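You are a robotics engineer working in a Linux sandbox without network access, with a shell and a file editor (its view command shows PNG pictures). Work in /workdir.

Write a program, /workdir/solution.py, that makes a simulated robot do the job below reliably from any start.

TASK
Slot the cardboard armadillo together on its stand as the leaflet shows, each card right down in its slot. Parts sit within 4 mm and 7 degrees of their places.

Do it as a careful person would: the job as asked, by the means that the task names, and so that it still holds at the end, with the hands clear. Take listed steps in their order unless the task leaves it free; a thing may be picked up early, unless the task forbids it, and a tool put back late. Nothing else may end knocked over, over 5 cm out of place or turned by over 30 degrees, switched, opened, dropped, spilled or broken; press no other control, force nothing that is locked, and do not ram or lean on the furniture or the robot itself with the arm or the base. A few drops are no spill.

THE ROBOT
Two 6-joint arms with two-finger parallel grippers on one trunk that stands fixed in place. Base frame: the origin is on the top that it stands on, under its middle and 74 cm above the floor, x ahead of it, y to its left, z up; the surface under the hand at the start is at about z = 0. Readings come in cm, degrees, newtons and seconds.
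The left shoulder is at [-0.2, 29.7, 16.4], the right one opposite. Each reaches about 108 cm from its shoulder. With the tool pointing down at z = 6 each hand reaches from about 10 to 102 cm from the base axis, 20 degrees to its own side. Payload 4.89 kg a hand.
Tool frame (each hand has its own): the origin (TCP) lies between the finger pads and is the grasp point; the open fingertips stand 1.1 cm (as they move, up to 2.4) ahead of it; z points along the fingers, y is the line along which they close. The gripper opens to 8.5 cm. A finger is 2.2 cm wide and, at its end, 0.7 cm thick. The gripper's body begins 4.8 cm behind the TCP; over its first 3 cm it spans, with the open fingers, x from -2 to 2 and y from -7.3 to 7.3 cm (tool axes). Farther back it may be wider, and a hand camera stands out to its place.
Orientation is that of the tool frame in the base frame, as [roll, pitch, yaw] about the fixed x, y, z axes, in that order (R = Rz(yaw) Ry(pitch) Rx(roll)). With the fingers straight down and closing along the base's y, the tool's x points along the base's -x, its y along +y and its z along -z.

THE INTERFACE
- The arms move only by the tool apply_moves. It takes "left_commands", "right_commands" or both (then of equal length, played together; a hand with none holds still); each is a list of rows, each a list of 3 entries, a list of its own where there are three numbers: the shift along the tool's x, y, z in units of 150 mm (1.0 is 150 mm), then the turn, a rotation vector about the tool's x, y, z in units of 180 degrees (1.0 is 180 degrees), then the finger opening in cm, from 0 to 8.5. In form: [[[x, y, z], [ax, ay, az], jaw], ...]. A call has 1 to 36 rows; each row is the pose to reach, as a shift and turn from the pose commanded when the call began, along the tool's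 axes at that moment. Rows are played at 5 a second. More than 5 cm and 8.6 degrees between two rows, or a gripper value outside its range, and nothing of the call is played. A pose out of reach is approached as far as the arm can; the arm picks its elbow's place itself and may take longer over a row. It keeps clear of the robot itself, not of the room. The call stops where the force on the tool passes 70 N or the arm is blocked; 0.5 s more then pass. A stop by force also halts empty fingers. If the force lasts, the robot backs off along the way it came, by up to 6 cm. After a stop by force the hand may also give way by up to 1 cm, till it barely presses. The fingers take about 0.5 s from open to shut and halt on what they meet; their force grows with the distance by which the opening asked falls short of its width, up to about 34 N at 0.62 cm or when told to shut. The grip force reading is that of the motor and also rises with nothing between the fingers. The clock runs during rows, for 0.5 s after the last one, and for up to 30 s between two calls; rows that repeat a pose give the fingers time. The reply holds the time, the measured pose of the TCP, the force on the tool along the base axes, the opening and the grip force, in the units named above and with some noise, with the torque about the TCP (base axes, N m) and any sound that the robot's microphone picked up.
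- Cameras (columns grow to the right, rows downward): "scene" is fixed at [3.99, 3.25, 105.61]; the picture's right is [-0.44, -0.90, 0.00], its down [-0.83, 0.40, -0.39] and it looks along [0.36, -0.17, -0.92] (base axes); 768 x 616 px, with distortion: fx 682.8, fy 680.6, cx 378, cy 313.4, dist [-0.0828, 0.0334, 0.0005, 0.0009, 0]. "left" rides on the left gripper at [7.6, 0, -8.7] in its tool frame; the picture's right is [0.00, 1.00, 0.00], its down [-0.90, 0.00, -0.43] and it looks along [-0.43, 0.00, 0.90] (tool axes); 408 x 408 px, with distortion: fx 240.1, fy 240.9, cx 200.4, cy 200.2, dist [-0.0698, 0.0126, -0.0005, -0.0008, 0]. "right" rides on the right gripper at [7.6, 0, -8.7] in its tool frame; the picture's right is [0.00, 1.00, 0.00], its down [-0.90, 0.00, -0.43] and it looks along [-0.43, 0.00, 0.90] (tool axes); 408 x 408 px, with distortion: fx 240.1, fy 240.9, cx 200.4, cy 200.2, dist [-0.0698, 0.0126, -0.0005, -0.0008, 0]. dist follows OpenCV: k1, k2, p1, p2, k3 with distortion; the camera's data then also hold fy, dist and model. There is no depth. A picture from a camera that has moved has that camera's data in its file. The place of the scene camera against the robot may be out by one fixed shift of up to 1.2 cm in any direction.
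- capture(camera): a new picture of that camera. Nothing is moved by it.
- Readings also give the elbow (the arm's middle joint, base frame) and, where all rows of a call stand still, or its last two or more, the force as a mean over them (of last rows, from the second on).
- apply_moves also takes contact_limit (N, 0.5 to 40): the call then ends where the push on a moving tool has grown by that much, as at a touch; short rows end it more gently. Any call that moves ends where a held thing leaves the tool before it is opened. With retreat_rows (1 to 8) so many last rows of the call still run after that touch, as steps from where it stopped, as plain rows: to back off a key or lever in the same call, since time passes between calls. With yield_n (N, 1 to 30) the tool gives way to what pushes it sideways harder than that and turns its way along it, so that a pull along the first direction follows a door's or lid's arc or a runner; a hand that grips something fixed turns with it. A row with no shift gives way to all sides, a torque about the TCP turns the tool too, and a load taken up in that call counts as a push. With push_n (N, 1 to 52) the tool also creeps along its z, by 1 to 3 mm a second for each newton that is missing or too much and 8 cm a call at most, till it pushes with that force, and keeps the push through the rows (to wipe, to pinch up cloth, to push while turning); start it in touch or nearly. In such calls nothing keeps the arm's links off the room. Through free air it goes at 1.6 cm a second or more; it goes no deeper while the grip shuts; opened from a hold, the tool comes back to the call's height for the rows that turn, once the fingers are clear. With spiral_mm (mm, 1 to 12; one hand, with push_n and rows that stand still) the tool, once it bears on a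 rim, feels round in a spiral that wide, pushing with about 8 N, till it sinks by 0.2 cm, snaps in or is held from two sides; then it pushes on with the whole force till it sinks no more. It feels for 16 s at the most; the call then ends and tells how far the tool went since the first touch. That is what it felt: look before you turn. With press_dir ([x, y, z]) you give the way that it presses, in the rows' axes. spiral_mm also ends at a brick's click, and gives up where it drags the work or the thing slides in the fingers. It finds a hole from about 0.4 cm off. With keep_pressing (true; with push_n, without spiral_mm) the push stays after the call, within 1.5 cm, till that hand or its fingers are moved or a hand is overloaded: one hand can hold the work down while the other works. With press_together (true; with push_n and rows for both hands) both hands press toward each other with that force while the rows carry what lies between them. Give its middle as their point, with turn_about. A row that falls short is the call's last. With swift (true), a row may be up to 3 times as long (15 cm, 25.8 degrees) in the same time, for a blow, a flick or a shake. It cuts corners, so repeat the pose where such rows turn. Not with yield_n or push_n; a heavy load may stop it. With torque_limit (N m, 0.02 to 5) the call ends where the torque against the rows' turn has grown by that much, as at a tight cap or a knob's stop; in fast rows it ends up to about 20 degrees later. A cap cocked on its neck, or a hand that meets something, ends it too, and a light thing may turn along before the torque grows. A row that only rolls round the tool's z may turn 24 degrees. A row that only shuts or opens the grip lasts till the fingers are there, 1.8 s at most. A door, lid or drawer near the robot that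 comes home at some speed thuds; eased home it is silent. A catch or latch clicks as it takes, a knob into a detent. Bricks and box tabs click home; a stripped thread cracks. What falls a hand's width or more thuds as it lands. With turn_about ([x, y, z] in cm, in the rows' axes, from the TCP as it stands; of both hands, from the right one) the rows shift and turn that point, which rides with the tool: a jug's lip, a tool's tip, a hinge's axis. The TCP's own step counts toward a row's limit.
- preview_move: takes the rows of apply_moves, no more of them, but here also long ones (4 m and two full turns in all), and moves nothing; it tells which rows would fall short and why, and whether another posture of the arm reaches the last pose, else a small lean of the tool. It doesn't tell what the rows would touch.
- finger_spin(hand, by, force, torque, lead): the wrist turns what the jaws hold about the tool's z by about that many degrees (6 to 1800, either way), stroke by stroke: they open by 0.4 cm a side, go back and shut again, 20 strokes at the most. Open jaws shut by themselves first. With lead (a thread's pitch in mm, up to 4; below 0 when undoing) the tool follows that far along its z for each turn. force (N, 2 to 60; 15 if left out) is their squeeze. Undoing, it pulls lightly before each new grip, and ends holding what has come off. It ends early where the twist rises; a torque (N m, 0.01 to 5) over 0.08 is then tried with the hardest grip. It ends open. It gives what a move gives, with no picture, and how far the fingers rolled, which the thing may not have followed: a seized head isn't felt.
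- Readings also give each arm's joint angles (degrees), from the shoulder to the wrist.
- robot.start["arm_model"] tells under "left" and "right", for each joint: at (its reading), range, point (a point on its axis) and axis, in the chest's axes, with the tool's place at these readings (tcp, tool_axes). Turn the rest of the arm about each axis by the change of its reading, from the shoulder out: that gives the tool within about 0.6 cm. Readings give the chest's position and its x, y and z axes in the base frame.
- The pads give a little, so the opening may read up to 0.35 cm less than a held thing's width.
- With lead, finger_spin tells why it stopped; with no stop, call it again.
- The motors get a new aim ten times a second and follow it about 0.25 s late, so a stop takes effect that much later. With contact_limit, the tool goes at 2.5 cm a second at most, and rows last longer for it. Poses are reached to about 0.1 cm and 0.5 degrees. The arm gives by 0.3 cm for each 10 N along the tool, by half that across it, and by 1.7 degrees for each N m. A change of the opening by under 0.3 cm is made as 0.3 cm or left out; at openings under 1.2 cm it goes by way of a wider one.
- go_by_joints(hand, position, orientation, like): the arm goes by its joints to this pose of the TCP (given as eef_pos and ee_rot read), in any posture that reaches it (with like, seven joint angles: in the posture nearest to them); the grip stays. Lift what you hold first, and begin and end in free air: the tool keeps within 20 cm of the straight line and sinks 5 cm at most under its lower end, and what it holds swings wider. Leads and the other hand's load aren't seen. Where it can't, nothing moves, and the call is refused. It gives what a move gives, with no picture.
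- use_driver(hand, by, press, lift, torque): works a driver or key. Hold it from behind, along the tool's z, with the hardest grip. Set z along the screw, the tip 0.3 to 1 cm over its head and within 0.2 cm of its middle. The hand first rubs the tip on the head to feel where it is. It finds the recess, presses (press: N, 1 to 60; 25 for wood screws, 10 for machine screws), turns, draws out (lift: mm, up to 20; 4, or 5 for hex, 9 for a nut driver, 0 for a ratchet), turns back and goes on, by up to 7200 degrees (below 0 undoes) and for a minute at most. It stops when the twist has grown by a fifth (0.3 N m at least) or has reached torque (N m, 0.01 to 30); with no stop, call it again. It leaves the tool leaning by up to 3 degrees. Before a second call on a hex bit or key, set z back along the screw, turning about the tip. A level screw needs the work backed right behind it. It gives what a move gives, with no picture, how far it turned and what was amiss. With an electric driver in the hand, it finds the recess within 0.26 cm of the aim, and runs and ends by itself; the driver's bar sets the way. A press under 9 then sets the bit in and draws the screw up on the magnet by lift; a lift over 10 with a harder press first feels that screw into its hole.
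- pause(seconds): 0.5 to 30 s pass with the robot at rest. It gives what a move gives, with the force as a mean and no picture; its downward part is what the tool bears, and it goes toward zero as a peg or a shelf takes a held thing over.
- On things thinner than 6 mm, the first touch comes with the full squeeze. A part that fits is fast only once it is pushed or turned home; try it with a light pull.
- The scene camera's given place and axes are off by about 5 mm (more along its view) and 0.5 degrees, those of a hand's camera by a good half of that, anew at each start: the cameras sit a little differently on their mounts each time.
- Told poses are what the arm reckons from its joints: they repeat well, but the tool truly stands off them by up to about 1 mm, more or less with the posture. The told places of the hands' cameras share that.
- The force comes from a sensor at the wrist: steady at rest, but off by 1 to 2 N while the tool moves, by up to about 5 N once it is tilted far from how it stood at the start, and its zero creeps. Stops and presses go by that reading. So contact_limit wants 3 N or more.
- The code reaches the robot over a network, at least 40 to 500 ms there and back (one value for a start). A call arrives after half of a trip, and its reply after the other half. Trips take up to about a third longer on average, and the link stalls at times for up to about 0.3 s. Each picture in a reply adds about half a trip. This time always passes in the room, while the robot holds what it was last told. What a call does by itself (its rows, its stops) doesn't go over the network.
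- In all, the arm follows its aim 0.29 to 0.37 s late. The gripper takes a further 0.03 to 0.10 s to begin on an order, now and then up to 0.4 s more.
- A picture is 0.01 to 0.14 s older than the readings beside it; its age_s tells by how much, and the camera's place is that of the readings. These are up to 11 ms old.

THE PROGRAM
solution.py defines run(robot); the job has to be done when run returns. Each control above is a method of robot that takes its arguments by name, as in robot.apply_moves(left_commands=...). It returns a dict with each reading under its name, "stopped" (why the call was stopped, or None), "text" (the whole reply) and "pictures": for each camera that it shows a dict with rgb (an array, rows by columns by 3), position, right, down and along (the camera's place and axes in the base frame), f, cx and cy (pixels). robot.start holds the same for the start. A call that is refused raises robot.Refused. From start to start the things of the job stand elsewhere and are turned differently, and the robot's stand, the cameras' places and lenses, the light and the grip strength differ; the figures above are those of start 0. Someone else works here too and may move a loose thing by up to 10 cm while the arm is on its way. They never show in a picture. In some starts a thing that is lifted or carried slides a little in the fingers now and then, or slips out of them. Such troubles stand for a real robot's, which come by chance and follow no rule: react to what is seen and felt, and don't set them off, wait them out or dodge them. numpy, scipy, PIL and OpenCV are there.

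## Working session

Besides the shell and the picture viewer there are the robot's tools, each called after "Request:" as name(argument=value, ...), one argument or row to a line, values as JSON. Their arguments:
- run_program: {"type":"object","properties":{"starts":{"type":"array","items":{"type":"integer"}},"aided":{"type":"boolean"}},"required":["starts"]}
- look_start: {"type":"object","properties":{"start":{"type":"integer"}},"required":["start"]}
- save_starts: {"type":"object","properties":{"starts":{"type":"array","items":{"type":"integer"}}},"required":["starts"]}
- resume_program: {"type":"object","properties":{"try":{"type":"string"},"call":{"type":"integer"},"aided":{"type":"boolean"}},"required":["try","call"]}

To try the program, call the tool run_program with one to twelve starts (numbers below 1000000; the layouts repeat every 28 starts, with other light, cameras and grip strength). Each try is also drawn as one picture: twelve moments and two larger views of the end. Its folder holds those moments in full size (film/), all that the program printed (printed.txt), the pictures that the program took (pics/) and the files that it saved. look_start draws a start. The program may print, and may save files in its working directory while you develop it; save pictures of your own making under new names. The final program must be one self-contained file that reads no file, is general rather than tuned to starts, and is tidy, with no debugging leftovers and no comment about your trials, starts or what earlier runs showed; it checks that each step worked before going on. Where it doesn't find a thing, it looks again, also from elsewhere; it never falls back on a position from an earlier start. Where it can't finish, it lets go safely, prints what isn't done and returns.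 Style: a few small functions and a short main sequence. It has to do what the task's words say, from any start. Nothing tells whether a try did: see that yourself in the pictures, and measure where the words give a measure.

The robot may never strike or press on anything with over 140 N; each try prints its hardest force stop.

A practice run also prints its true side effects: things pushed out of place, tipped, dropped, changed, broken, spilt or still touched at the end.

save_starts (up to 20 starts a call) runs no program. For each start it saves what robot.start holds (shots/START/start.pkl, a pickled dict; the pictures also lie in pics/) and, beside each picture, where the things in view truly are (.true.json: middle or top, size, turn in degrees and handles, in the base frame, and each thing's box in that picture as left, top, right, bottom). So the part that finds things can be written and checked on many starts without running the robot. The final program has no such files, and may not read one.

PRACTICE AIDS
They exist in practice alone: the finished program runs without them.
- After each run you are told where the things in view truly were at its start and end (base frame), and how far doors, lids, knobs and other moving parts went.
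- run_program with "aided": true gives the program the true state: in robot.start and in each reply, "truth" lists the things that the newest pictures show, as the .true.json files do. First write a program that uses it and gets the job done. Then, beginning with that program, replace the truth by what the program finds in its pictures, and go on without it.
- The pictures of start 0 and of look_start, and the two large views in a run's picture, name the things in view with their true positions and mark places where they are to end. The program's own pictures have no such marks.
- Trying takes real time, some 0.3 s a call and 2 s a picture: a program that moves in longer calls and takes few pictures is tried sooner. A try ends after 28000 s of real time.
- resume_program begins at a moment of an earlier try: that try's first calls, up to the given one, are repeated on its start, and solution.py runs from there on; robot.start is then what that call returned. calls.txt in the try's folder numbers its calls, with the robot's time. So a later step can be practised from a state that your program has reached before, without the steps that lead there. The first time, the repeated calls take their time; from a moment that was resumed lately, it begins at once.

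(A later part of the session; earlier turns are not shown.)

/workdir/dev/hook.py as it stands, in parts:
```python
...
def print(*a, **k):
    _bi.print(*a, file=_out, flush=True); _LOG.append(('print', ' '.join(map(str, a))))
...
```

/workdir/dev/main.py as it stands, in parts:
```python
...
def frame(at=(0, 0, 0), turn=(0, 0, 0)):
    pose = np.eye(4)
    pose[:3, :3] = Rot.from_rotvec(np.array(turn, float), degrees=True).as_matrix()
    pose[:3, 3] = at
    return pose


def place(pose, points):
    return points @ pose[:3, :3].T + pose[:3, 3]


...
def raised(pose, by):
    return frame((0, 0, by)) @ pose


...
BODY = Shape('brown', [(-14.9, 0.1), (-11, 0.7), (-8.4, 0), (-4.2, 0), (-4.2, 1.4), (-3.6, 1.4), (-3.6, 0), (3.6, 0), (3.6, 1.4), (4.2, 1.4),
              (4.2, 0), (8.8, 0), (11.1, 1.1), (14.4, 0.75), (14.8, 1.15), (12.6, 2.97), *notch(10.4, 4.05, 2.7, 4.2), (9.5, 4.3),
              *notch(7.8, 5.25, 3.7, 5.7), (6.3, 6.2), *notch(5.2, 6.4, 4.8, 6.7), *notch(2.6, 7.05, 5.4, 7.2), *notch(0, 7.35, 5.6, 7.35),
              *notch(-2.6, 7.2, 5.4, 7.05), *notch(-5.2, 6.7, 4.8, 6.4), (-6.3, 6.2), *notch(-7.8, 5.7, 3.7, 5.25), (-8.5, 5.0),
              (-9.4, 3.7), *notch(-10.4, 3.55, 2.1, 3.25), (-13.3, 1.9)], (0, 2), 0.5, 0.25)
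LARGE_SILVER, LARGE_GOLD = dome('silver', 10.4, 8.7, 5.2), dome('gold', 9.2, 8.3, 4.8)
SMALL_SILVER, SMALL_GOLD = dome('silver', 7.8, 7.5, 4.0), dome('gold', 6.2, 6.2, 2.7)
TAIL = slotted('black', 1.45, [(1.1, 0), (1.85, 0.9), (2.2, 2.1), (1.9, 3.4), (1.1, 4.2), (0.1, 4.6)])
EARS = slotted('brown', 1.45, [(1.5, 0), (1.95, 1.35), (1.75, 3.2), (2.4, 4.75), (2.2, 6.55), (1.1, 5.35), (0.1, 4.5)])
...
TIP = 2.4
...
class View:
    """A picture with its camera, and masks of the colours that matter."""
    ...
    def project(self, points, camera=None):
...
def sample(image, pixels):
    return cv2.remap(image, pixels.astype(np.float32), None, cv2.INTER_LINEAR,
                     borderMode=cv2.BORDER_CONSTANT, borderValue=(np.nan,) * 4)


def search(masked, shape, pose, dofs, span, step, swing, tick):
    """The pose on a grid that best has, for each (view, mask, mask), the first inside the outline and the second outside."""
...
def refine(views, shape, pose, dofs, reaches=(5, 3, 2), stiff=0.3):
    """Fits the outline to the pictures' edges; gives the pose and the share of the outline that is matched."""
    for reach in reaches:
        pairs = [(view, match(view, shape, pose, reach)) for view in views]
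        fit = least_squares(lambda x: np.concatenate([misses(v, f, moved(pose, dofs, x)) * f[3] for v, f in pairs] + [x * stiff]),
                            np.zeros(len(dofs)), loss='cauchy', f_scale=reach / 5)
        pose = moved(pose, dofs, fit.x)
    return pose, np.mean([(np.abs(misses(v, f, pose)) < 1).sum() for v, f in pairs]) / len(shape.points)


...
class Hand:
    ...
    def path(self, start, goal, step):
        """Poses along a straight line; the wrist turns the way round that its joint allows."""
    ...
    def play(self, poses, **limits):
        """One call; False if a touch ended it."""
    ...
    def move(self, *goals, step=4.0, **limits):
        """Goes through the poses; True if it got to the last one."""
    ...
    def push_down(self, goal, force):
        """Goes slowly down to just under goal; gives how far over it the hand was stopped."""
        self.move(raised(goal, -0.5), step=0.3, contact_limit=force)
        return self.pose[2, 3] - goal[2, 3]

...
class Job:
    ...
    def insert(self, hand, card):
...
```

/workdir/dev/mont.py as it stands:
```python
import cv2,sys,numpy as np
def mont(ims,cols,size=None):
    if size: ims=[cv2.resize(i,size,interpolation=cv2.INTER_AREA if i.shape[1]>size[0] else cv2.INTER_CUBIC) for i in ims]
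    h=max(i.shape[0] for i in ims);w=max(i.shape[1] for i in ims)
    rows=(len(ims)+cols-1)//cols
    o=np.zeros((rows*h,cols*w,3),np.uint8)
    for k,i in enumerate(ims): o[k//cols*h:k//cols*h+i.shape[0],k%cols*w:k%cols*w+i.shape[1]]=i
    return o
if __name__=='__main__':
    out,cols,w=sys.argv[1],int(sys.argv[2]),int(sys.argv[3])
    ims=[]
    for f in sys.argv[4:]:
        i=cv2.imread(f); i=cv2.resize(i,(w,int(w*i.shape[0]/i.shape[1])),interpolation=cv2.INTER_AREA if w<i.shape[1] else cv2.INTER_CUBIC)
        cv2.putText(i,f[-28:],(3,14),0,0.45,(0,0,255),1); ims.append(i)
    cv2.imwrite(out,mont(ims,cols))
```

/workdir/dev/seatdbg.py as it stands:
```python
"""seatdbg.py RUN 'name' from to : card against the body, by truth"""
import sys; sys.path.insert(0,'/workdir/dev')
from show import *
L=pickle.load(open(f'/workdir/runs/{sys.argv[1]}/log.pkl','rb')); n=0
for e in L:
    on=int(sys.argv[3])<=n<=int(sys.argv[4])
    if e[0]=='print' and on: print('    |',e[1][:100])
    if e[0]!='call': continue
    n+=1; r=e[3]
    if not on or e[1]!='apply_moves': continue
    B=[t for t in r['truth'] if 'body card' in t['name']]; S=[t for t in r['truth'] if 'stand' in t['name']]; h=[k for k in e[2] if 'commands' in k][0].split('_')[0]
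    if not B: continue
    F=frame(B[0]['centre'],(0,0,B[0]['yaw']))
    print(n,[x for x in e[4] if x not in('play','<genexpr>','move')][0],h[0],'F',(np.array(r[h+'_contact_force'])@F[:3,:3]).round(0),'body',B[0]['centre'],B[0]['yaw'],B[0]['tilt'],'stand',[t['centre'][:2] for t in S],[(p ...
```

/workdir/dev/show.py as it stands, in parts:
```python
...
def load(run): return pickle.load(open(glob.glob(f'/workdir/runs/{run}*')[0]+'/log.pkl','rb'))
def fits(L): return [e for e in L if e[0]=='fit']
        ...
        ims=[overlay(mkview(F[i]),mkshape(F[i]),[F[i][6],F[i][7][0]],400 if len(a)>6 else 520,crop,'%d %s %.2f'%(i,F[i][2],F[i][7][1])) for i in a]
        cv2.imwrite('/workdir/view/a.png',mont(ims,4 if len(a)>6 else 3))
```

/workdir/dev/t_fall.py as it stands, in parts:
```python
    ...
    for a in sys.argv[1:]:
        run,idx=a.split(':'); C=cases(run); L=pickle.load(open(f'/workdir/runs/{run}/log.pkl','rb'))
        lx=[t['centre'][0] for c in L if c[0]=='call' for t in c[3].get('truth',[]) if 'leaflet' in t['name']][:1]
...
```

```bash
cd /workdir; python3 dev/seatdbg.py 027_start11 'small gold' 326 352 | cut -c1-330; cat dev/jump.py | head -30
```

```text
    |   locate 172 score 0.39 share 0.67 [-0.03  0.01] 0.01
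328 reach r F [ 1. -0. -0.] body [35.7, -7.0, 8.3] 71.0 0 stand [[35.6, -7.1]] [(array([7.72, 0.01, 0.4 ]), 1, 1.0), (array([-8.  , -0.11,  9.5 ]), 3, 1.0)]
329 reach l F [-0.  0. -0.] body [35.7, -7.0, 8.3] 71.0 0 stand [[35.6, -7.1]] [(array([7.72, 0.01, 0.4 ]), 1, 1.0), (array([-8.  , -0.11,  9.5 ]), 3, 1.0)]
330 close_on l F [-0.  0. -1.] body [35.7, -7.0, 8.3] 71.0 0 stand [[35.6, -7.1]] [(array([7.72, 0.01, 0.4 ]), 1, 1.0), (array([-8.  , -0.11,  9.5 ]), 3, 1.0)]
331 grip l F [-0.  0. -1.] body [35.7, -7.0, 8.3] 71.0 1 stand [[35.6, -7.1]] [(array([7.72, 0.01, 0.4 ]), 2, 1.0), (array([-8.  , -0.11,  9.5 ]), 3, 1.0)]
    |   body share 0.64 [-0.    0.02] -0.03
333 lower r F [ 1.  0. -1.] body [35.7, -7.0, 8.3] 71.0 0 stand [[35.6, -7.1]] [(array([7.72, 0.01, 0.4 ]), 2, 1.0), (array([-7.91, -0.08,  5.2 ]), 3, 0.0)]
334 push_down r F [ 1. -1.  1.] body [35.7, -7.0, 8.3] 71.0 0 stand [[35.6, -7.1]] [(array([7.72, 0.01, 0.4 ]), 1, 1.0), (array([-7.91, -0.08,  3.1 ]), 3, 0.0)]
    |   seat [0.   0.02 2.99] True
335 lower r F [-0.  0. -2.] body [35.7, -7.0, 8.5] 71.0 0 stand [[35.6, -7.1]] [(array([7.72, 0.01, 0.3 ]), 2, 1.0), (array([-7.87, -0.17,  3.1 ]), 3, 0.0)]
336 push_down r F [ 1. -0.  2.] body [35.7, -7.0, 8.3] 72.0 0 stand [[35.6, -7.1]] [(array([ 7.72, -0.12,  0.4 ]), 1, 0.0), (array([-7.87, -0.04,  3.1 ]), 3, -1.0)]
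    |   seat [0.07 0.09 2.99] True
337 lower r F [ 4. -0. -2.] body [35.7, -7.0, 8.5] 71.0 0 stand [[35.6, -7.1]] [(array([7.72, 0.01, 0.4 ]), 1, 1.0), (array([-7.91, -0.08,  3.2 ]), 3, 0.0)]
338 push_down r F [ 2. -0.  1.] body [35.7, -7.0, 8.3] 71.0 0 stand [[35.6, -7.1]] [(array([7.72, 0.01, 0.5 ]), 1, 1.0), (array([-7.91, -0.08,  3.1 ]), 3, 0.0)]
    |   seat [-0.03  0.02  2.96] True
339 lower r F [ 3.  1. -2.] body [35.8, -7.0, 8.5] 72.0 0 stand [[35.6, -7.1]] [(array([ 7.68, -0.03,  0.4 ]), 1, 0.0), (array([-8.  ,  0.03,  3.1 ]), 3, -1.0)]
340 push_down r F [1. 0. 2.] body [35.8, -7.0, 8.3] 72.0 1 stand [[35.6, -7.1]] [(array([ 7.68, -0.03,  0.5 ]), 1, 0.0), (array([-7.97, -0.07,  3.1 ]), 3, -1.0)]
    |   seat [ 0.14 -0.    2.96] True
341 lower r F [ 2. -1. -3.] body [35.6, -7.0, 8.5] 71.0 0 stand [[35.6, -7.1]] [(array([ 7.75, -0.08,  0.4 ]), 1, 1.0), (array([-7.91, -0.08,  3.1 ]), 4, 0.0)]
342 push_down r F [ 2. -1.  2.] body [35.7, -7.0, 8.3] 71.0 1 stand [[35.6, -7.1]] [(array([7.72, 0.01, 0.5 ]), 1, 1.0), (array([-7.91, -0.08,  3.1 ]), 3, 0.0)]
    |   seat [-0.04  0.02  2.97] True
343 lower r F [-1. -1. -2.] body [35.7, -6.9, 8.5] 71.0 0 stand [[35.6, -7.1]] [(array([7.72, 0.01, 0.4 ]), 1, 1.0), (array([-7.91, -0.08,  3.2 ]), 3, 0.0)]
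344 push_down r F [ 1. -1.  1.] body [35.7, -6.9, 8.3] 71.0 0 stand [[35.6, -7.1]] [(array([7.72, 0.01, 0.5 ]), 1, 1.0), (array([-7.91, -0.08,  3.1 ]), 3, 0.0)]
    |   seat [-0.02  0.15  2.98] True
345 lower r F [ 6. -0. -3.] body [35.6, -7.0, 8.6] 71.0 0 stand [[35.6, -7.1]] [(array([ 7.75, -0.08,  0.3 ]), 1, 1.0), (array([-8.  , -0.11,  3.1 ]), 3, 0.0)]
346 push_down r F [ 3. -1.  2.] body [35.7, -7.0, 8.3] 71.0 1 stand [[35.6, -7.1]] [(array([7.72, 0.01, 0.5 ]), 1, 1.0), (array([-8.  , -0.11,  3.1 ]), 3, 0.0)]
    |   seat [-0.02 -0.07  2.95] True
    | second small gold band: it does not go into its slot
347 go_home r F [ 2.  0. -1.] body [36.3, -17.4, 20.7] 77.0 4 stand [[35.6, -7.1]] [(array([ 7.79,  0.05, -0.1 ]), 2, 0.0), (array([-7.79, -0.05,  3.9 ]), 4, 0.0)]
    |    STOP stopped in row 7 (left hand): the held thing left the tool; the commanded pose is now the me
    |    NOTE go_home stopped in row 7 (left hand): the held thing left the tool; the commanded pose is no
348 go_home l F [-0. -1. -2.] body [36.5, -17.4, 20.8] 76.0 4 stand [[35.6, -7.1]] [(array([ 7.69,  0.16, -0.1 ]), 2, 0.0), (array([-7.74,  0.03,  3.8 ]), 4, 1.0)]
349 go_home r F [ 1. -1. -1.] body [38.3, -44.2, 27.2] 90.0 4 stand [[35.6, -7.1]] [(array([7.7, 0. , 0. ]), 2, 0.0), (array([-7.8, -0. ,  3.8]), 4, 0.0)]
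350 inspect r F [ 1. -2. -0.] body [31.1, -13.6, 24.8] 125.0 25 stand [[35.6, -7.1]] [(array([ 6.82, -0.02,  3.6 ]), 27, -1.0), (array([-8.71,  0.12, -0.4 ]), 28, 0.0)]
351 inspect l F [-0. -1. -1.] body [30.4, -14.1, 24.7] 132.0 25 stand [[35.6, -7.1]] [(array([6.87, 0.01, 3.6 ]), 27, 0.0), (array([-8.73,  0.32, -0.3 ]), 28, -7.0)]
353 inspect l F [-1.  1. -2.] body [30.4, -14.1, 24.7] 131.0 25 stand [[35.6, -7.1]] [(array([6.8 , 0.05, 3.7 ]), 27, 0.0), (array([-8.66,  0.1 , -0.3 ]), 28, -6.0)]
"""jump.py RUN from to : things whose truth changes between calls"""
import sys; sys.path.insert(0,'/workdir/dev')
from show import *
L=pickle.load(open(f'/workdir/runs/{sys.argv[1]}/log.pkl','rb')); n=0; last=[]
for e in L:
    on=int(sys.argv[2])<=n<=int(sys.argv[3])
    if e[0]=='print' and on and not e[1].startswith(('  locate','   NOTE')): print('     |',e[1][:110])
    if e[0]!='call': continue
    n+=1; r=e[3]
    if 'truth' not in r or e[1]!='apply_moves': continue
    ch=[t for t in r['truth'] if 'tilt' in t and t['name'] in [u['name'] for u in last] and not any(u['name']==t['name'] and norm(np.subtract(u['centre'],t['centre']))<0.25 for u in last)]
    last=r['truth']
    h=[k for k in e[2] if 'commands' in k][0].split('_')[0]
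    if on: print(n,[x for x in e[4] if x not in('play','<genexpr>','move','_dropping_play')][0],h[0],np.round(r[h+'_eef_pos'],1),r[h+'_gripper_width'],*[(t['name'][:10],*t['centre'],t['tilt']) for t in ch][:4],'STOP' if r.get('stopped') else '')
```

```bash
cd /workdir; python3 - <<'E'
import sys; sys.path.insert(0,'/workdir/dev')
from show import *
ims=[]
for run,ks in (('027_start11',(0,2,3,4,6,8,9)),('027_start22',(6,7,11,12)),('027_start27',(4,))):
    L=pickle.load(open(f'/workdir/runs/{run}/log.pkl','rb'))
    c=[e for e in L if e[0]=='call' and e[1]=='capture' and e[4][1]=='sight']
    for k in ks:
        im=np.ascontiguousarray(list(c[k][3]['pictures'].values())[0]['rgb'][...,::-1])
        im=cv2.resize(im[60:330,110:290],None,fx=1.7,fy=1.7,interpolation=cv2.INTER_CUBIC); cv2.putText(im,run[9:]+':%d'%k,(3,14),0,0.5,(255,255,255),1); ims.append(im)
cv2.imwrite('/workdir/view/a.png',mont(ims,6))
E
grep -n "does not go" -B12 runs/027_start27/out.txt | head -20; python3 dev/seatdbg.py 027_start27 'large gold' 186 196 | cut -c1-200
```

```text
42-bad bite
43-  lay [33.6  3. ] 0
44-  held share 0.89 [-0.    0.15] -0.2
45-  locate 172 score 0.55 share 0.80 [0.01 0.04] 0.03
46-  body share 0.86 [-0.   -0.01] -0.16
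47-  seat [-0.01 -0.02  5.33] True
48-  seat [0.02 0.08 5.33] True
49-  seat [ 0.01 -0.12  5.29] True
50-  seat [0.13 0.07 5.24] True
51-  seat [-0.04 -0.08  5.26] True
52-  seat [-0.06  0.22  5.24] True
53-  seat [-0.03 -0.25  5.21] True
54:first large gold band: it does not go into its slot
187 push_down r F [ 0. -0.  1.] body [34.5, -11.0, 8.3] 174.0 3 stand [[34.5, -10.8]] [(array([-2.7 , -0.18,  5.9 ]), 2, 0.0), (array([-1.05, 31.06, -3.5 ]), 0, -85.0)]
    |   seat [-0.04 -0.08  5.26] True
188 lower r F [ 1.  0. -0.] body [34.1, -11.0, 8.7] 174.0 3 stand [[34.5, -10.8]] [(array([-2.7 , -0.18,  5.8 ]), 2, 0.0), (array([-1.45, 31.02, -3.9 ]), 0, -85.0)]
189 push_down r F [1. 1. 2.] body [34.2, -10.9, 8.3] 174.0 3 stand [[34.5, -10.8]] [(array([-2.7 , -0.18,  5.9 ]), 2, 0.0), (array([-1.36, 31.13, -3.5 ]), 0, -85.0)]
    |   seat [-0.06  0.22  5.24] True
190 lower r F [ 2.  1. -1.] body [34.6, -11.0, 8.6] 174.0 3 stand [[34.5, -10.8]] [(array([-2.7 , -0.18,  5.9 ]), 2, 0.0), (array([-0.95, 31.07, -3.8 ]), 0, -85.0)]
191 push_down r F [1. 1. 3.] body [34.6, -11.0, 8.3] 174.0 3 stand [[34.5, -10.8]] [(array([-2.8 , -0.19,  5.9 ]), 2, 0.0), (array([-0.95, 31.07, -3.5 ]), 0, -85.0)]
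    |   seat [-0.03 -0.25  5.21] True
    | first large gold band: it does not go into its slot
192 go_home r F [-0.  1. -0.] body [37.5, -49.3, 24.7] 90.0 4 stand [[34.5, -10.8]] [(array([-2.7, -0.1,  5.9]), 2, 0.0), (array([  7.3,   5.2, -19.9]), 0, -1.0)]
193 inspect r F [ 1.  0. -1.] body [32.4, -16.8, 20.3] 125.0 28 stand [[34.5, -10.8]] [(array([-5.22, -0.13,  3.9 ]), 28, 0.0), (array([-20.59,  14.54, -15.5 ]), 0, -36.0)]
194 inspect l F [-0.  0. -0.] body [32.4, -16.8, 20.2] 125.0 27 stand [[34.5, -10.8]] [(array([-5.22, -0.13,  4.  ]), 28, 0.0), (array([-20.59,  14.54, -15.4 ]), 0, -36.0)]
196 inspect l F [ 1. -0. -0.] body [32.4, -16.8, 20.2] 125.0 27 stand [[34.5, -10.8]] [(array([-5.22, -0.13,  4.  ]), 28, 0.0), (array([-20.59,  14.54, -15.4 ]), 0, -36.0)]
    |   held share 0.61 [ 0.17 -0.27] -2.4
197 find r F [1. 0. 1.] body [31.9, -9.7, 16.8] 175.0 4 stand [[34.5, -10.8]] [(array([-2.7 , -0.14,  6.  ]), 3, -1.0), (array([ -3.21,  32.14, -12.  ]), 0, -86.0)]
```

View /workdir/view/a.png

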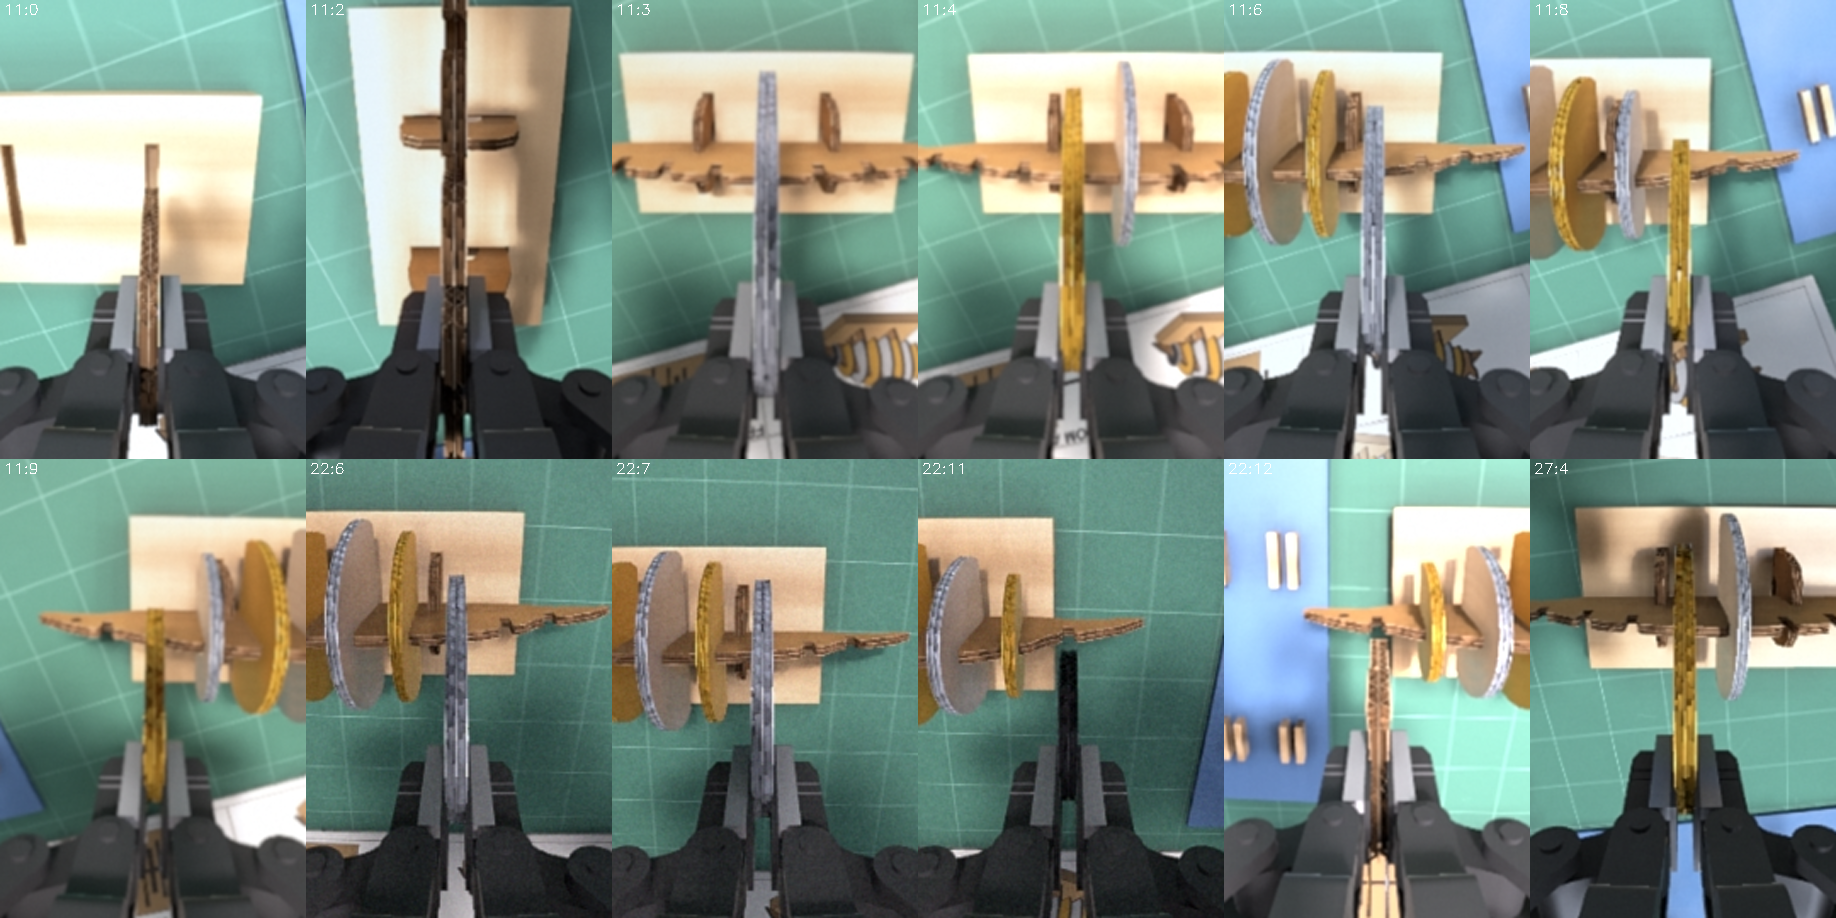

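```bash
cd /workdir; cat > dev/t_slid.py <<'E'
"""own-camera check of the held card at sight time"""
import sys; sys.path.insert(0,'/workdir/dev')
from show import *
import main as M, os
def tool(r,h): return frame(r[h+'_eef_pos'],Rot.from_euler('xyz',r[h+'_ee_rot'],degrees=True).as_rotvec(degrees=True))
SH={len(getattr(M,n).points):n for n in 'LEG BODY LARGE_SILVER LARGE_GOLD SMALL_SILVER SMALL_GOLD TAIL EARS'.split()}
def cases():
    if os.path.exists('/tmp/slid.pkl'): return pickle.load(open('/tmp/slid.pkl','rb'))
    C=[]
    for d in sorted(glob.glob('/workdir/runs/02[3679]*')+glob.glob('/workdir/runs/03*')):
        L=pickle.load(open(d+'/log.pkl','rb')); pads=None; last=None; fits=[]
        for i,e in enumerate(L):
            if e[0]=='call' and e[1]=='apply_moves': last=e[3]
            if e[0]=='fit' and e[2]=='inspect': pads=e[7][0]; fits=[]
            if e[0]=='fit' and e[2]=='<genexpr>' and pads is not None and len(e[5][0]) in SH: fits.append(e)
            if e[0]=='call' and e[1]=='capture' and e[4][1]=='sight':
                f=max(fits,key=lambda f:f[7][1]); h=e[2]['camera']; nx=[x for x in L[i:i+4] if x[0]=='fit']
                if not nx: continue
                seats=[]
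                for x in L[i:i+60]:
                    if x[0]=='print' and x[1].startswith('  seat'): seats.append(float(x[1].split('[')[1].split(']')[0].split()[2]))
                    elif x[0]=='print' and not x[1].startswith(('  body','  locate','  spiral')): break
                C.append((d[14:],SH[len(f[5][0])],h,e[3]['pictures'][h],nx[0][4],tool(last,h)@inv(pads)@f[7][0],seats))
    pickle.dump(C,open('/tmp/slid.pkl','wb')); return C
def far_end(view,shape,pose,reach=12):
    px=view.project(place(pose,shape.points)); end=px[px[:,1].argmin()]
    offs=np.arange(-reach,reach+.1,.5)
    grid=end+np.dstack(np.meshgrid(np.arange(-2,2.1),offs))
    prof=sample(view.rgb,grid).mean(1)
    sl=norm(prof[4:]-prof[:-4],axis=1)
    return offs[2:-2][sl.argmax()],sl.max(),end
if __name__=='__main__':
    R={}
    for run,n,h,pic,vp,pose,seats in cases():
        if n in('LEG','BODY'): continue
        v=View(pic,np.eye(4)); v.pose=vp
        m,s,end=far_end(v,getattr(M,n),pose)
        R.setdefault(run,[]).append('%s%s%+.1f%s'%(''.join(w[0] for w in n.split('_')),h[0],m,'B%d'%(len(seats)-1) if len(seats)>1 else ''))
    for k,v in R.items(): print(k,*v[:14])
E
python3 dev/t_slid.py
```

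```text
023_start11 LSr-11.0B6 LSr-10.5 LGr+1.0 LGr+1.0 SSl+2.0 SSr+1.0 SGl+2.5 SGr+1.0 Tl-11.0 Er-11.0
023_start15 LSr-6.0 LGr+1.5 LGr+2.0 SSl+2.5 SSr+2.0 SGl+2.0 SGr+1.5 Tl+0.5B1 Er-11.0
023_start17 LSr-11.0 LGr+2.0 LGr+2.0 SSl+2.0 SSr+2.0 SGl+1.5 SGr+2.0 Tr+0.0 El+7.0
023_start20 LSr-7.5 LGr+0.0 LGr+0.5 SSl+5.5 SSr+0.5 SGl+1.5 SGr+0.5 Tr-1.5 El-1.0
023_start23 LSr-10.0B6 LSr-3.0 LGr+4.0 LGr+3.5B6 LGr+2.0 SSl+2.0 SSr+7.5B4 SGl+1.5 SGr+2.5 Tl-1.0 Er+0.5
023_start25 LSr-4.5 LGr+0.5 LGr+0.0 SSl-3.5 SSr-3.0
023_start27 LSr-7.0 LGr-11.0 LGr+2.0 SSl+2.0 SSr+9.5 SGl+1.5 SGr+1.5 Tl-2.0 Er-10.0
023_start9 LSr-4.0 LGr+2.0 LGr+1.5 SSl+1.5 SSr+2.0 SGl+2.0 SGr+3.5 Tl-9.5B5 Tl-4.5 Er+0.0
026_start10 LSr-4.5 LGr+0.5 LGr+1.0 SSl+1.0 SSr+1.0 SGl+1.0 SGr+0.0 Tr-1.0 El-0.5
026_start14 LSr-6.0 LGr+1.0 LGr+1.5 SSl+2.0 SSr+2.0 SGl+1.5 SGr+2.0 Tl-1.0B1 Er+0.0
026_start18 LSr-8.0 LGr+3.0 LGr+1.5 SSl+4.5B4 SSr+1.0 SGl+1.0 SGr+1.5 Tl-0.5B1 Er-6.5
026_start21 LSr+1.0 LGr+1.0 LGr+1.0 SSl-4.5 SSr-1.5 SGl+3.0 SGr+2.0 Tl+0.5B1 Er+1.5
026_start26 LSr-9.5 LGr+0.5 LGr-0.5 SSl+2.0 SSr+2.0 SGl+3.5 SGr+1.0 Tr-1.5 El+0.5
026_start6 LSr-7.0 LGr+1.5 LGr+1.5 SSl+2.5 SSr+1.5 SGl+2.0
027_start11 LSr-11.0 LGr+1.0 LGr+1.0 SSl+2.5 SSr+1.0 SGl+2.5 SGr+2.0B6
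027_start19 LSr+1.0 LGr-11.0 LGr+1.0 SSl+1.0 SSr+0.0 SGl+1.0 SGr+2.5B3 Tl-3.5 Er+0.0
027_start22 LSr-6.5 LGr+1.0 LGr+2.0 SSl+6.5B6 SSl+1.5B1 SSr+2.0 SGl+3.0B1 SGr+2.5 Tl-1.5 Er-1.0
027_start24 LSr+1.5 LGr+1.0 LGr+7.0 SSl+0.5 SSr-1.5B1 SGl+2.0 SGr+1.0 Tl-10.5 Er-1.5
027_start25 LSr+2.5 LGr+0.0 LGr-1.0 SSl-3.0 SSr-5.0 SGl+1.0 SGr+1.0 Tr-11.0B1 El-11.0
027_start27 LSr-6.0 LGr-10.0B6 LGr+2.0 LGr+1.0 LGr+1.0 LGr+1.0 LGr+1.5 LGr+1.5 LGr+1.5 LGr+1.5 LGr+1.5 LGr+0.5 LGr+1.5 LGr+1.0
027_start33 LSr-6.0 LGr+2.5 LGr+1.5 SSl+2.5 SSr-8.5 SGl+2.0 SGr+2.0 Tl-1.0B1 Er-8.0
027_start36 LSr+1.5 LGr+6.0 LGr+1.0 SSl+2.5 SSr+9.0 SGl+2.0 SGr+1.0 Tl-1.0 Er+2.5
027_start40 LSr-4.0 LGr+1.5 LGr+1.0 SSl+2.0 SSr+1.5 SGl+2.5 SGr+1.0 Tr-1.0 El-10.0
027_start7 LSr-7.0 LGr+1.0 LGr+2.5 SSl+9.5 SSr+3.5 SGl+5.0 SGr+2.0 Tr-1.0 El-9.5
```

```bash
cd /workdir; cat > dev/t_slid2.py <<'E'
from t_slid import *
def far_end(view,shape,pose,reach=14):
    px=view.project(place(pose,shape.points)); end=px[px[:,1].argmin()]
    offs=np.arange(-reach,reach+.1,.5)
    strip=lambda xs,offs: sample(view.rgb,end+np.dstack(np.meshgrid(np.array(xs,float),offs))).mean(1)
    mid,l,r=strip([-2,-1,0,1,2],offs),strip([-8,-7],offs),strip([7,8],offs)
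    bar=strip([-2,-1,0,1,2],np.arange(reach-4,reach+4.)).mean(0)
    ev=np.minimum(np.minimum(norm(mid-l,axis=1),norm(mid-r,axis=1)),norm(mid-(l+r)/2,axis=1)),norm(mid-bar,axis=1)
    k=np.cumsum((ev[1]-ev[0])/(ev[0]+ev[1]+10)).argmax()
    return offs[k],0,end
if __name__=='__main__':
    R={}; ims=[]
    for run,n,h,pic,vp,pose,seats in cases():
        if n in('LEG','BODY'): continue
        v=View(pic,np.eye(4)); v.pose=vp
        m,s,end=far_end(v,getattr(M,n),pose)
        tag='%s%s%+.1f%s'%(''.join(w[0] for w in n.split('_')),h[0],m,'B%d'%(len(seats)-1) if len(seats)>1 else '')
        R.setdefault(run,[]).append(tag)
        if abs(m-1)>2.5 or len(seats)>3:
            k=4; A=np.array([[k,0,80-k*end[0]],[0,k,110-k*end[1]]]); im=cv2.warpAffine(np.ascontiguousarray(pic['rgb'][...,::-1]),A,(160,240),flags=cv2.INTER_CUBIC)
            cv2.line(im,(30,110),(50,110),(0,0,255)); cv2.line(im,(110,int(110+k*m)),(130,int(110+k*m)),(255,0,0)); cv2.putText(im,run[1:3]+run[9:]+tag,(3,14),0,0.45,(0,0,0),1); ims.append(im)
    for k,v in R.items(): print(k,*v[:14])
    print(len(ims)); cv2.imwrite('/workdir/view/a.png',mont(ims[:40],10))
E
cd dev; python3 t_slid2.py
```

```text
023_start11 LSr+4.5B6 LSr+1.0 LGr+1.0 LGr+1.0 SSl+2.5 SSr+1.5 SGl+2.5 SGr+1.5 Tl-11.0 Er-12.0
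023_start15 LSr+1.5 LGr+1.5 LGr+2.5 SSl+2.5 SSr+2.0 SGl+2.0 SGr+2.0 Tl+0.5B1 Er-13.0
023_start17 LSr+1.0 LGr+2.0 LGr+7.5 SSl+1.5 SSr+6.5 SGl+1.5 SGr+2.0 Tr-0.5 El-14.0
023_start20 LSr+0.5 LGr+0.0 LGr+1.5 SSl+4.0 SSr+1.5 SGl+2.0 SGr+1.0 Tr-1.5 El-14.0
023_start23 LSr+6.0B6 LSr+2.0 LGr+3.5 LGr+4.0B6 LGr+1.5 SSl+2.0 SSr+7.0B4 SGl+1.5 SGr+3.0 Tl-1.5 Er+9.0
023_start25 LSr+0.0 LGr+5.0 LGr+0.0 SSl-1.0 SSr+2.0
023_start27 LSr+1.0 LGr+6.0 LGr+2.0 SSl+1.5 SSr+0.5 SGl+2.0 SGr+1.0 Tl-2.0 Er+0.0
023_start9 LSr+1.5 LGr+2.0 LGr+2.0 SSl+1.5 SSr+1.5 SGl+2.0 SGr+3.5 Tl-1.0B5 Tl+0.5 Er-9.0
026_start10 LSr+0.5 LGr+0.5 LGr+0.5 SSl+1.0 SSr+1.0 SGl+1.5 SGr+0.0 Tr-1.0 El+3.5
026_start14 LSr+1.5 LGr+1.0 LGr+1.5 SSl+7.5 SSr+2.0 SGl+1.5 SGr+2.5 Tl-1.5B1 Er-12.5
026_start18 LSr-0.5 LGr+4.0 LGr+1.5 SSl+5.5B4 SSr+1.5 SGl+1.0 SGr+0.5 Tl-0.5B1 Er+12.0
026_start21 LSr+1.5 LGr+0.5 LGr+0.5 SSl+1.0 SSr+0.5 SGl+2.5 SGr+2.0 Tl+0.5B1 Er+1.5
026_start26 LSr+0.0 LGr+1.0 LGr-0.5 SSl+2.0 SSr+2.5 SGl+7.5 SGr+0.0 Tr-2.0 El-14.0
026_start6 LSr+1.5 LGr+1.5 LGr+1.5 SSl+2.5 SSr+2.0 SGl+2.0
027_start11 LSr+0.5 LGr+1.0 LGr+1.0 SSl+3.5 SSr+1.0 SGl+2.5 SGr+2.5B6
027_start19 LSr+1.0 LGr-0.5 LGr+0.5 SSl+2.0 SSr+0.5 SGl+0.5 SGr+5.5B3 Tl-4.0 Er-13.0
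027_start22 LSr+2.5 LGr+1.5 LGr+2.0 SSl+6.5B6 SSl+1.0B1 SSr+2.5 SGl+3.5B1 SGr+2.0 Tl-1.0 Er-14.0
027_start24 LSr+0.5 LGr+1.0 LGr+0.0 SSl+2.5 SSr+2.0B1 SGl+6.5 SGr+1.0 Tl-8.5 Er+0.5
027_start25 LSr+1.0 LGr+4.0 LGr-0.5 SSl-0.5 SSr-0.5 SGl+1.5 SGr+0.5 Tr-2.5B1 El-12.0
027_start27 LSr+1.0 LGr+9.0B6 LGr+3.0 LGr+1.5 LGr+2.0 LGr+1.5 LGr+2.5 LGr+2.0 LGr+2.5 LGr+2.0 LGr+2.5 LGr+1.0 LGr+2.0 LGr+1.5
027_start33 LSr+1.0 LGr+2.5 LGr+1.0 SSl+3.0 SSr+1.5 SGl+2.0 SGr+3.5 Tl-1.0B1 Er-14.0
027_start36 LSr+1.5 LGr+5.5 LGr+1.0 SSl+2.5 SSr+1.0 SGl+2.5 SGr+8.0 Tl-1.0 Er-13.5
027_start40 LSr+1.5 LGr+2.0 LGr+1.0 SSl+2.5 SSr+1.0 SGl+3.0 SGr+1.5 Tr-1.5 El-14.0
027_start7 LSr+0.5 LGr+1.0 LGr+2.5 SSl+0.0 SSr+3.5 SGl+5.0 SGr+1.5 Tr-1.0 El-14.0
45
```

View /workdir/view/a.png

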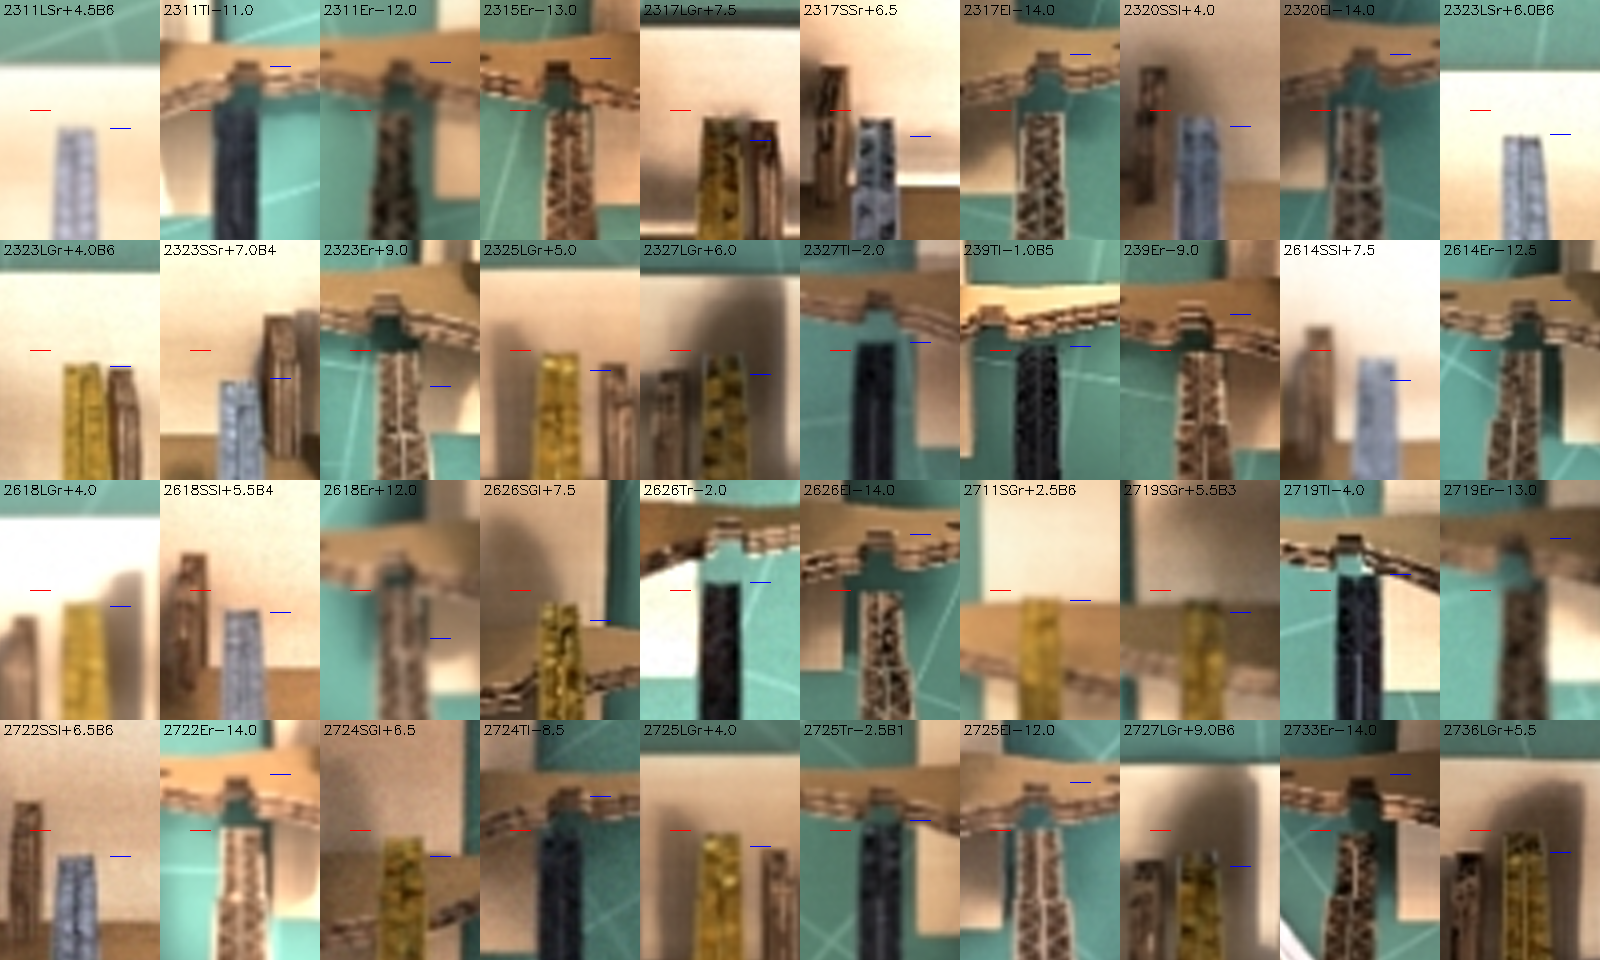

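```bash
cd /workdir
cat > dev/res_head.py <<'E'

def rel(tag):
    r=Hand.reading; T=r['truth']; h=H.name
    B=[t for t in T if 'body card' in t['name']]; S=[t for t in T if 'stand' in t['name']]
    if not B: print(tag,'no body'); return
    F=frame(B[0]['centre'],(0,0,B[0]['yaw']))
    C=min([t for t in T if 'band' in t['name'] and 'board' not in t['name']],key=lambda t:norm(np.subtract(t['centre'],place(H.pose,np.array([2,0,2])))))
    print(tag,'z%.2f'%H.pose[2,3],'F',(np.array(r[h+'_contact_force'])@H.pose[:3,:3]).round(0),'body',B[0]['centre'],B[0]['yaw'],B[0]['tilt'],'stand',[(t['centre'],t['tilt']) for t in S],place(inv(F),np.array(C['centre'])).round(2),C['tilt'],'STOP'*bool(r['stopped']))
E
cat > /tmp/t1.py <<'E'
def run(robot):
    global H
    Hand.reading=robot.start; H=Hand(robot,'right',-1); H.jaw=0
    rel('start'); p0=H.pose
    for th in (3,6,9,12):
        aim=p0@frame((0,0,TIP),(0,th,0))@frame((0,0,-TIP))
        H.move(raised(aim,0.4),contact_limit=12); rel('up%d'%th)
        gap=H.push_down(raised(aim,-2.5),12); rel('down%d gap %.2f'%(th,gap))
        if gap<1.5: break
E
cat dev/main.py dev/res_head.py /tmp/t1.py > solution.py
```

```text
(no output)
```

Request:
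resume_program(
  try="027_start27",
  call=191,
  aided=true,
)

```text
start 27: the program ran to its end; ended at 441 s after 8 calls; force stops 0; side effects: ar band2 is still touched; picture: runs/028_start27/film.png
truly, at the start (base frame, cm): slotted stand middle [34.5, -10.8, 1.2], turned -6.0 degrees; leg card middle [44.0, 20.0, 4.0], turned -90.0 degrees; leg card middle [44.0, 14.5, 4.0], turned -90.0 degrees; small gold band middle [46.6, -28.0, 3.7], turned -91.0 degrees; small silver band middle [32.5, -32.4, 4.4], turned -91.0 degrees; large gold band middle [46.4, -37.6, 4.8], turned -91.0 degrees; large silver band middle [32.4, -37.2, 5.0], turned -91.0 degrees; large gold band middle [32.3, -42.0, 4.8], turned -91.0 degrees; small silver band middle [32.7, -27.6, 4.4], turned -91.0 degrees; small gold band middle [46.5, -32.8, 3.7], turned -91.0 degrees; ear card middle [32.0, 20.0, 3.9], turned -90.0 degrees; black tail ring middle [32.0, 14.5, 2.9], turned -90.0 degrees; long body card middle [37.9, 26.0, 4.3], turned 180.0 degrees; armadillo leaflet middle [65.0, -7.7, 13.3], turned -90.0 degrees; band board middle [39.5, -35.0, 1.0], turned -91.0 degrees; body board middle [38.0, 20.0, 1.0], turned -90.0 degrees
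truly, at the end (base frame, cm): slotted stand middle [34.5, -10.8, 1.2], turned -6.0 degrees; leg card middle [30.8, -10.6, 4.6], turned 174.0 degrees; leg card middle [38.5, -11.5, 4.5], turned 174.0 degrees; small gold band middle [46.7, -27.9, 3.7], turned -91.0 degrees; small silver band middle [32.5, -32.4, 4.4], turned -92.0 degrees; large gold band middle [37.4, -11.1, 13.6], turned -6.0 degrees; large silver band middle [34.7, -11.4, 9.5], turned -6.0 degrees; large gold band middle [32.3, -42.0, 4.8], turned -91.0 degrees; small silver band middle [32.7, -27.6, 4.4], turned -92.0 degrees; small gold band middle [46.5, -32.7, 3.7], turned -91.0 degrees; ear card middle [32.0, 20.0, 3.9], turned -90.0 degrees; black tail ring middle [32.0, 14.5, 2.9], turned -90.0 degrees; long body card middle [34.6, -11.3, 8.5], turned 174.0 degrees; armadillo leaflet middle [65.0, -7.7, 13.3], turned -90.0 degrees; band board middle [39.5, -34.9, 1.0], turned -91.0 degrees; red painting t-shirt middle [36.9, 53.7, 3.2], its own corners (two of the hem, then the upper outer ends) [[36.4, 61.6, 0.1], [37.4, 54.4, 0.1], [27.1, 48.8, 0.1], [44.6, 59.2, 0.1]], the middle of its top edge [34.7, 45.4, 0.5], 21% lying open
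start z17.38 F [ 1.  1. -3.] body [34.6, -11.0, 8.3] 174.0 3 stand [([34.5, -10.8, 1.2], 0)] [-2.8  -0.19  5.9 ] 2 STOP
up3 z17.79 F [ 1. -0. -0.] body [34.5, -11.3, 8.8] 173.0 1 stand [([34.5, -10.8, 1.2], 0)] [-2.66 -0.53  5.8 ] 1 
down3 gap 2.40 z17.28 F [-0.  0. -3.] body [34.6, -11.1, 8.4] 174.0 4 stand [([34.5, -10.8, 1.2], 0)] [-2.69 -0.28  5.8 ] 1 STOP
up6 z17.77 F [-0.  1.  0.] body [34.6, -11.4, 8.9] 174.0 2 stand [([34.5, -10.8, 1.2], 0)] [-2.66 -0.48  5.9 ] 4 
down6 gap 2.29 z17.16 F [ 0.  1. -4.] body [34.6, -11.2, 8.4] 175.0 5 stand [([34.5, -10.8, 1.2], 0)] [-2.78 -0.34  5.7 ] 4 STOP
up9 z17.81 F [ 1.  1. -0.] body [34.6, -11.6, 9.2] 173.0 2 stand [([34.5, -10.8, 1.2], 0)] [-2.63 -0.73  5.7 ] 8 
down9 gap 1.60 z16.45 F [ 1.  1. -2.] body [34.6, -11.2, 8.4] 174.0 6 stand [([34.5, -10.8, 1.2], 0)] [-2.67 -0.38  5.2 ] 7 STOP
up12 z17.66 F [0. 0. 0.] body [34.6, -11.5, 9.7] 174.0 3 stand [([34.5, -10.8, 1.2], 0)] [-2.65 -0.58  5.2 ] 10 
down12 gap 1.56 z16.38 F [-0.  1. -3.] body [34.6, -11.3, 8.5] 174.0 4 stand [([34.5, -10.8, 1.2], 0)] [-2.76 -0.49  5.1 ] 10 STOP
```

Request:
resume_program(
  try="027_start11",
  call=346,
  aided=true,
)

```text
start 11: the program ran to its end; ended at 756 s after 2 calls; force stops 0; side effects: ar band6 is still touched; ar body is still touched; picture: runs/029_start11/film.png
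truly, at the start (base frame, cm): slotted stand middle [35.5, -7.3, 1.2], turned -109.0 degrees; leg card middle [39.0, 15.0, 4.0], turned -90.0 degrees; leg card middle [39.0, 9.5, 4.0], turned -90.0 degrees; small gold band middle [41.0, -32.8, 3.7], turned -91.0 degrees; small silver band middle [26.8, -37.3, 4.4], turned -91.0 degrees; large gold band middle [40.7, -42.4, 4.8], turned -91.0 degrees; large silver band middle [26.7, -42.1, 5.0], turned -91.0 degrees; large gold band middle [26.6, -46.8, 4.8], turned -91.0 degrees; small silver band middle [27.0, -32.5, 4.4], turned -91.0 degrees; small gold band middle [40.8, -37.6, 3.7], turned -91.0 degrees; ear card middle [27.0, 15.0, 3.9], turned -90.0 degrees; black tail ring middle [27.0, 9.5, 2.9], turned -90.0 degrees; long body card middle [32.9, 21.0, 4.3], turned -180.0 degrees; armadillo leaflet middle [61.4, -14.1, 13.3], turned -90.0 degrees; yellow duster middle [24.2, -72.8, 1.5], its own corners [[33.6, -79.1, 0.1], [30.9, -64.0, 2.0], [14.4, -68.0, 0.1], [21.9, -83.4, 0.1]], 30% lying open; body board middle [33.0, 15.0, 1.0], turned -90.0 degrees
truly, at the end (base frame, cm): slotted stand middle [35.6, -7.1, 1.2], turned -109.0 degrees; leg card middle [34.4, -10.8, 4.4], turned -109.0 degrees; leg card middle [36.9, -3.4, 4.4], turned -109.0 degrees; small gold band middle [38.2, 0.3, 8.9], turned -108.0 degrees; small silver band middle [34.0, -12.0, 9.1], turned -108.0 degrees; large gold band middle [34.8, -9.6, 9.4], turned -109.0 degrees; large silver band middle [35.7, -7.1, 9.4], turned -109.0 degrees; large gold band middle [36.5, -4.6, 9.4], turned -109.0 degrees; small silver band middle [37.3, -2.2, 9.3], turned -109.0 degrees; small gold band middle [33.1, -14.7, 10.2], turned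 -109.0 degrees; ear card middle [27.0, 15.0, 3.9], turned -90.0 degrees; black tail ring middle [27.0, 9.5, 2.9], turned -90.0 degrees; long body card middle [35.7, -7.0, 8.3], turned 71.0 degrees; body board middle [33.0, 15.0, 1.0], turned -90.0 degrees; armadillo leaflet middle [61.4, -14.1, 13.3], turned -90.0 degrees; band board middle [33.8, -39.8, 1.0], turned -91.0 degrees
start z14.15 F [-1.  3. -2.] body [35.7, -7.0, 8.3] 71.0 1 stand [([35.6, -7.1, 1.2], 0)] [-8.   -0.11  3.1 ] 3 STOP
up3 z14.46 F [-1.  6.  3.] body [35.5, -7.1, 8.6] 71.0 0 stand [([35.6, -7.1, 1.2], 0)] [-7.97 -0.21  3.2 ] 1 
down3 gap 1.25 z12.90 F [-0.  1. -2.] body [35.7, -7.0, 8.3] 71.0 1 stand [([35.6, -7.1, 1.2], 0)] [-8.13 -0.05  1.9 ] 1 STOP
```

```bash
cd /workdir; cat > /tmp/t1.py <<'E'
def run(robot):
    global H
    Hand.reading=robot.start; H=Hand(robot,'right',-1); H.jaw=0
    rel('start'); p0=H.pose
    z=0
    for k in range(6):
        poses=[]
        for i in range(12):
            z+=0.04
            poses.append(raised(p0@frame((0.8*(1 if i%4<2 else -1),0,0)),z))
        H.play(poses+[raised(p0,z)]*2,contact_limit=20) if 0 else H.play(poses+[raised(p0,z)]*2); rel('saw %.1f'%z)
E
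cat dev/main.py dev/res_head.py /tmp/t1.py > solution.py; python3 - <<'E'
import sys,subprocess,re,collections
out=subprocess.run('for r in 018 021 022 023 026 027; do python3 dev/slides.py $r; done',shell=True,capture_output=True,text=True,cwd='/workdir').stdout
c=collections.Counter(re.search(r"\[('.*)\]$",l)[1] for l in out.split('\n') if 'SLID' in l and 'dropping' not in l)
print(c)
E
grep -h " lean " runs/02[367]*/out.txt | awk '{print $NF}' | sort | uniq -c;  grep -h " lean -" runs/02[367]*/out.txt | sort | uniq -c
```

```text
Counter({"'find', 'insert'": 16, "'lift', 'pick'": 8, "'go_home', 'withdraw'": 6, "'pick', 'fit'": 4, "'inspect', 'advance'": 4, "'insert', 'fit'": 2, "'reach', 'insert'": 1, "'lower', 'insert'": 1, "'lift', 'regrip'": 1, "'push_down', 'lower'": 1})
     19 -15
    256 0
      1 ear card right lean -15
      4 first small silver band left lean -15
      4 large silver band right lean -15
      6 second large gold band right lean -15
      4 second small silver band right lean -15
```

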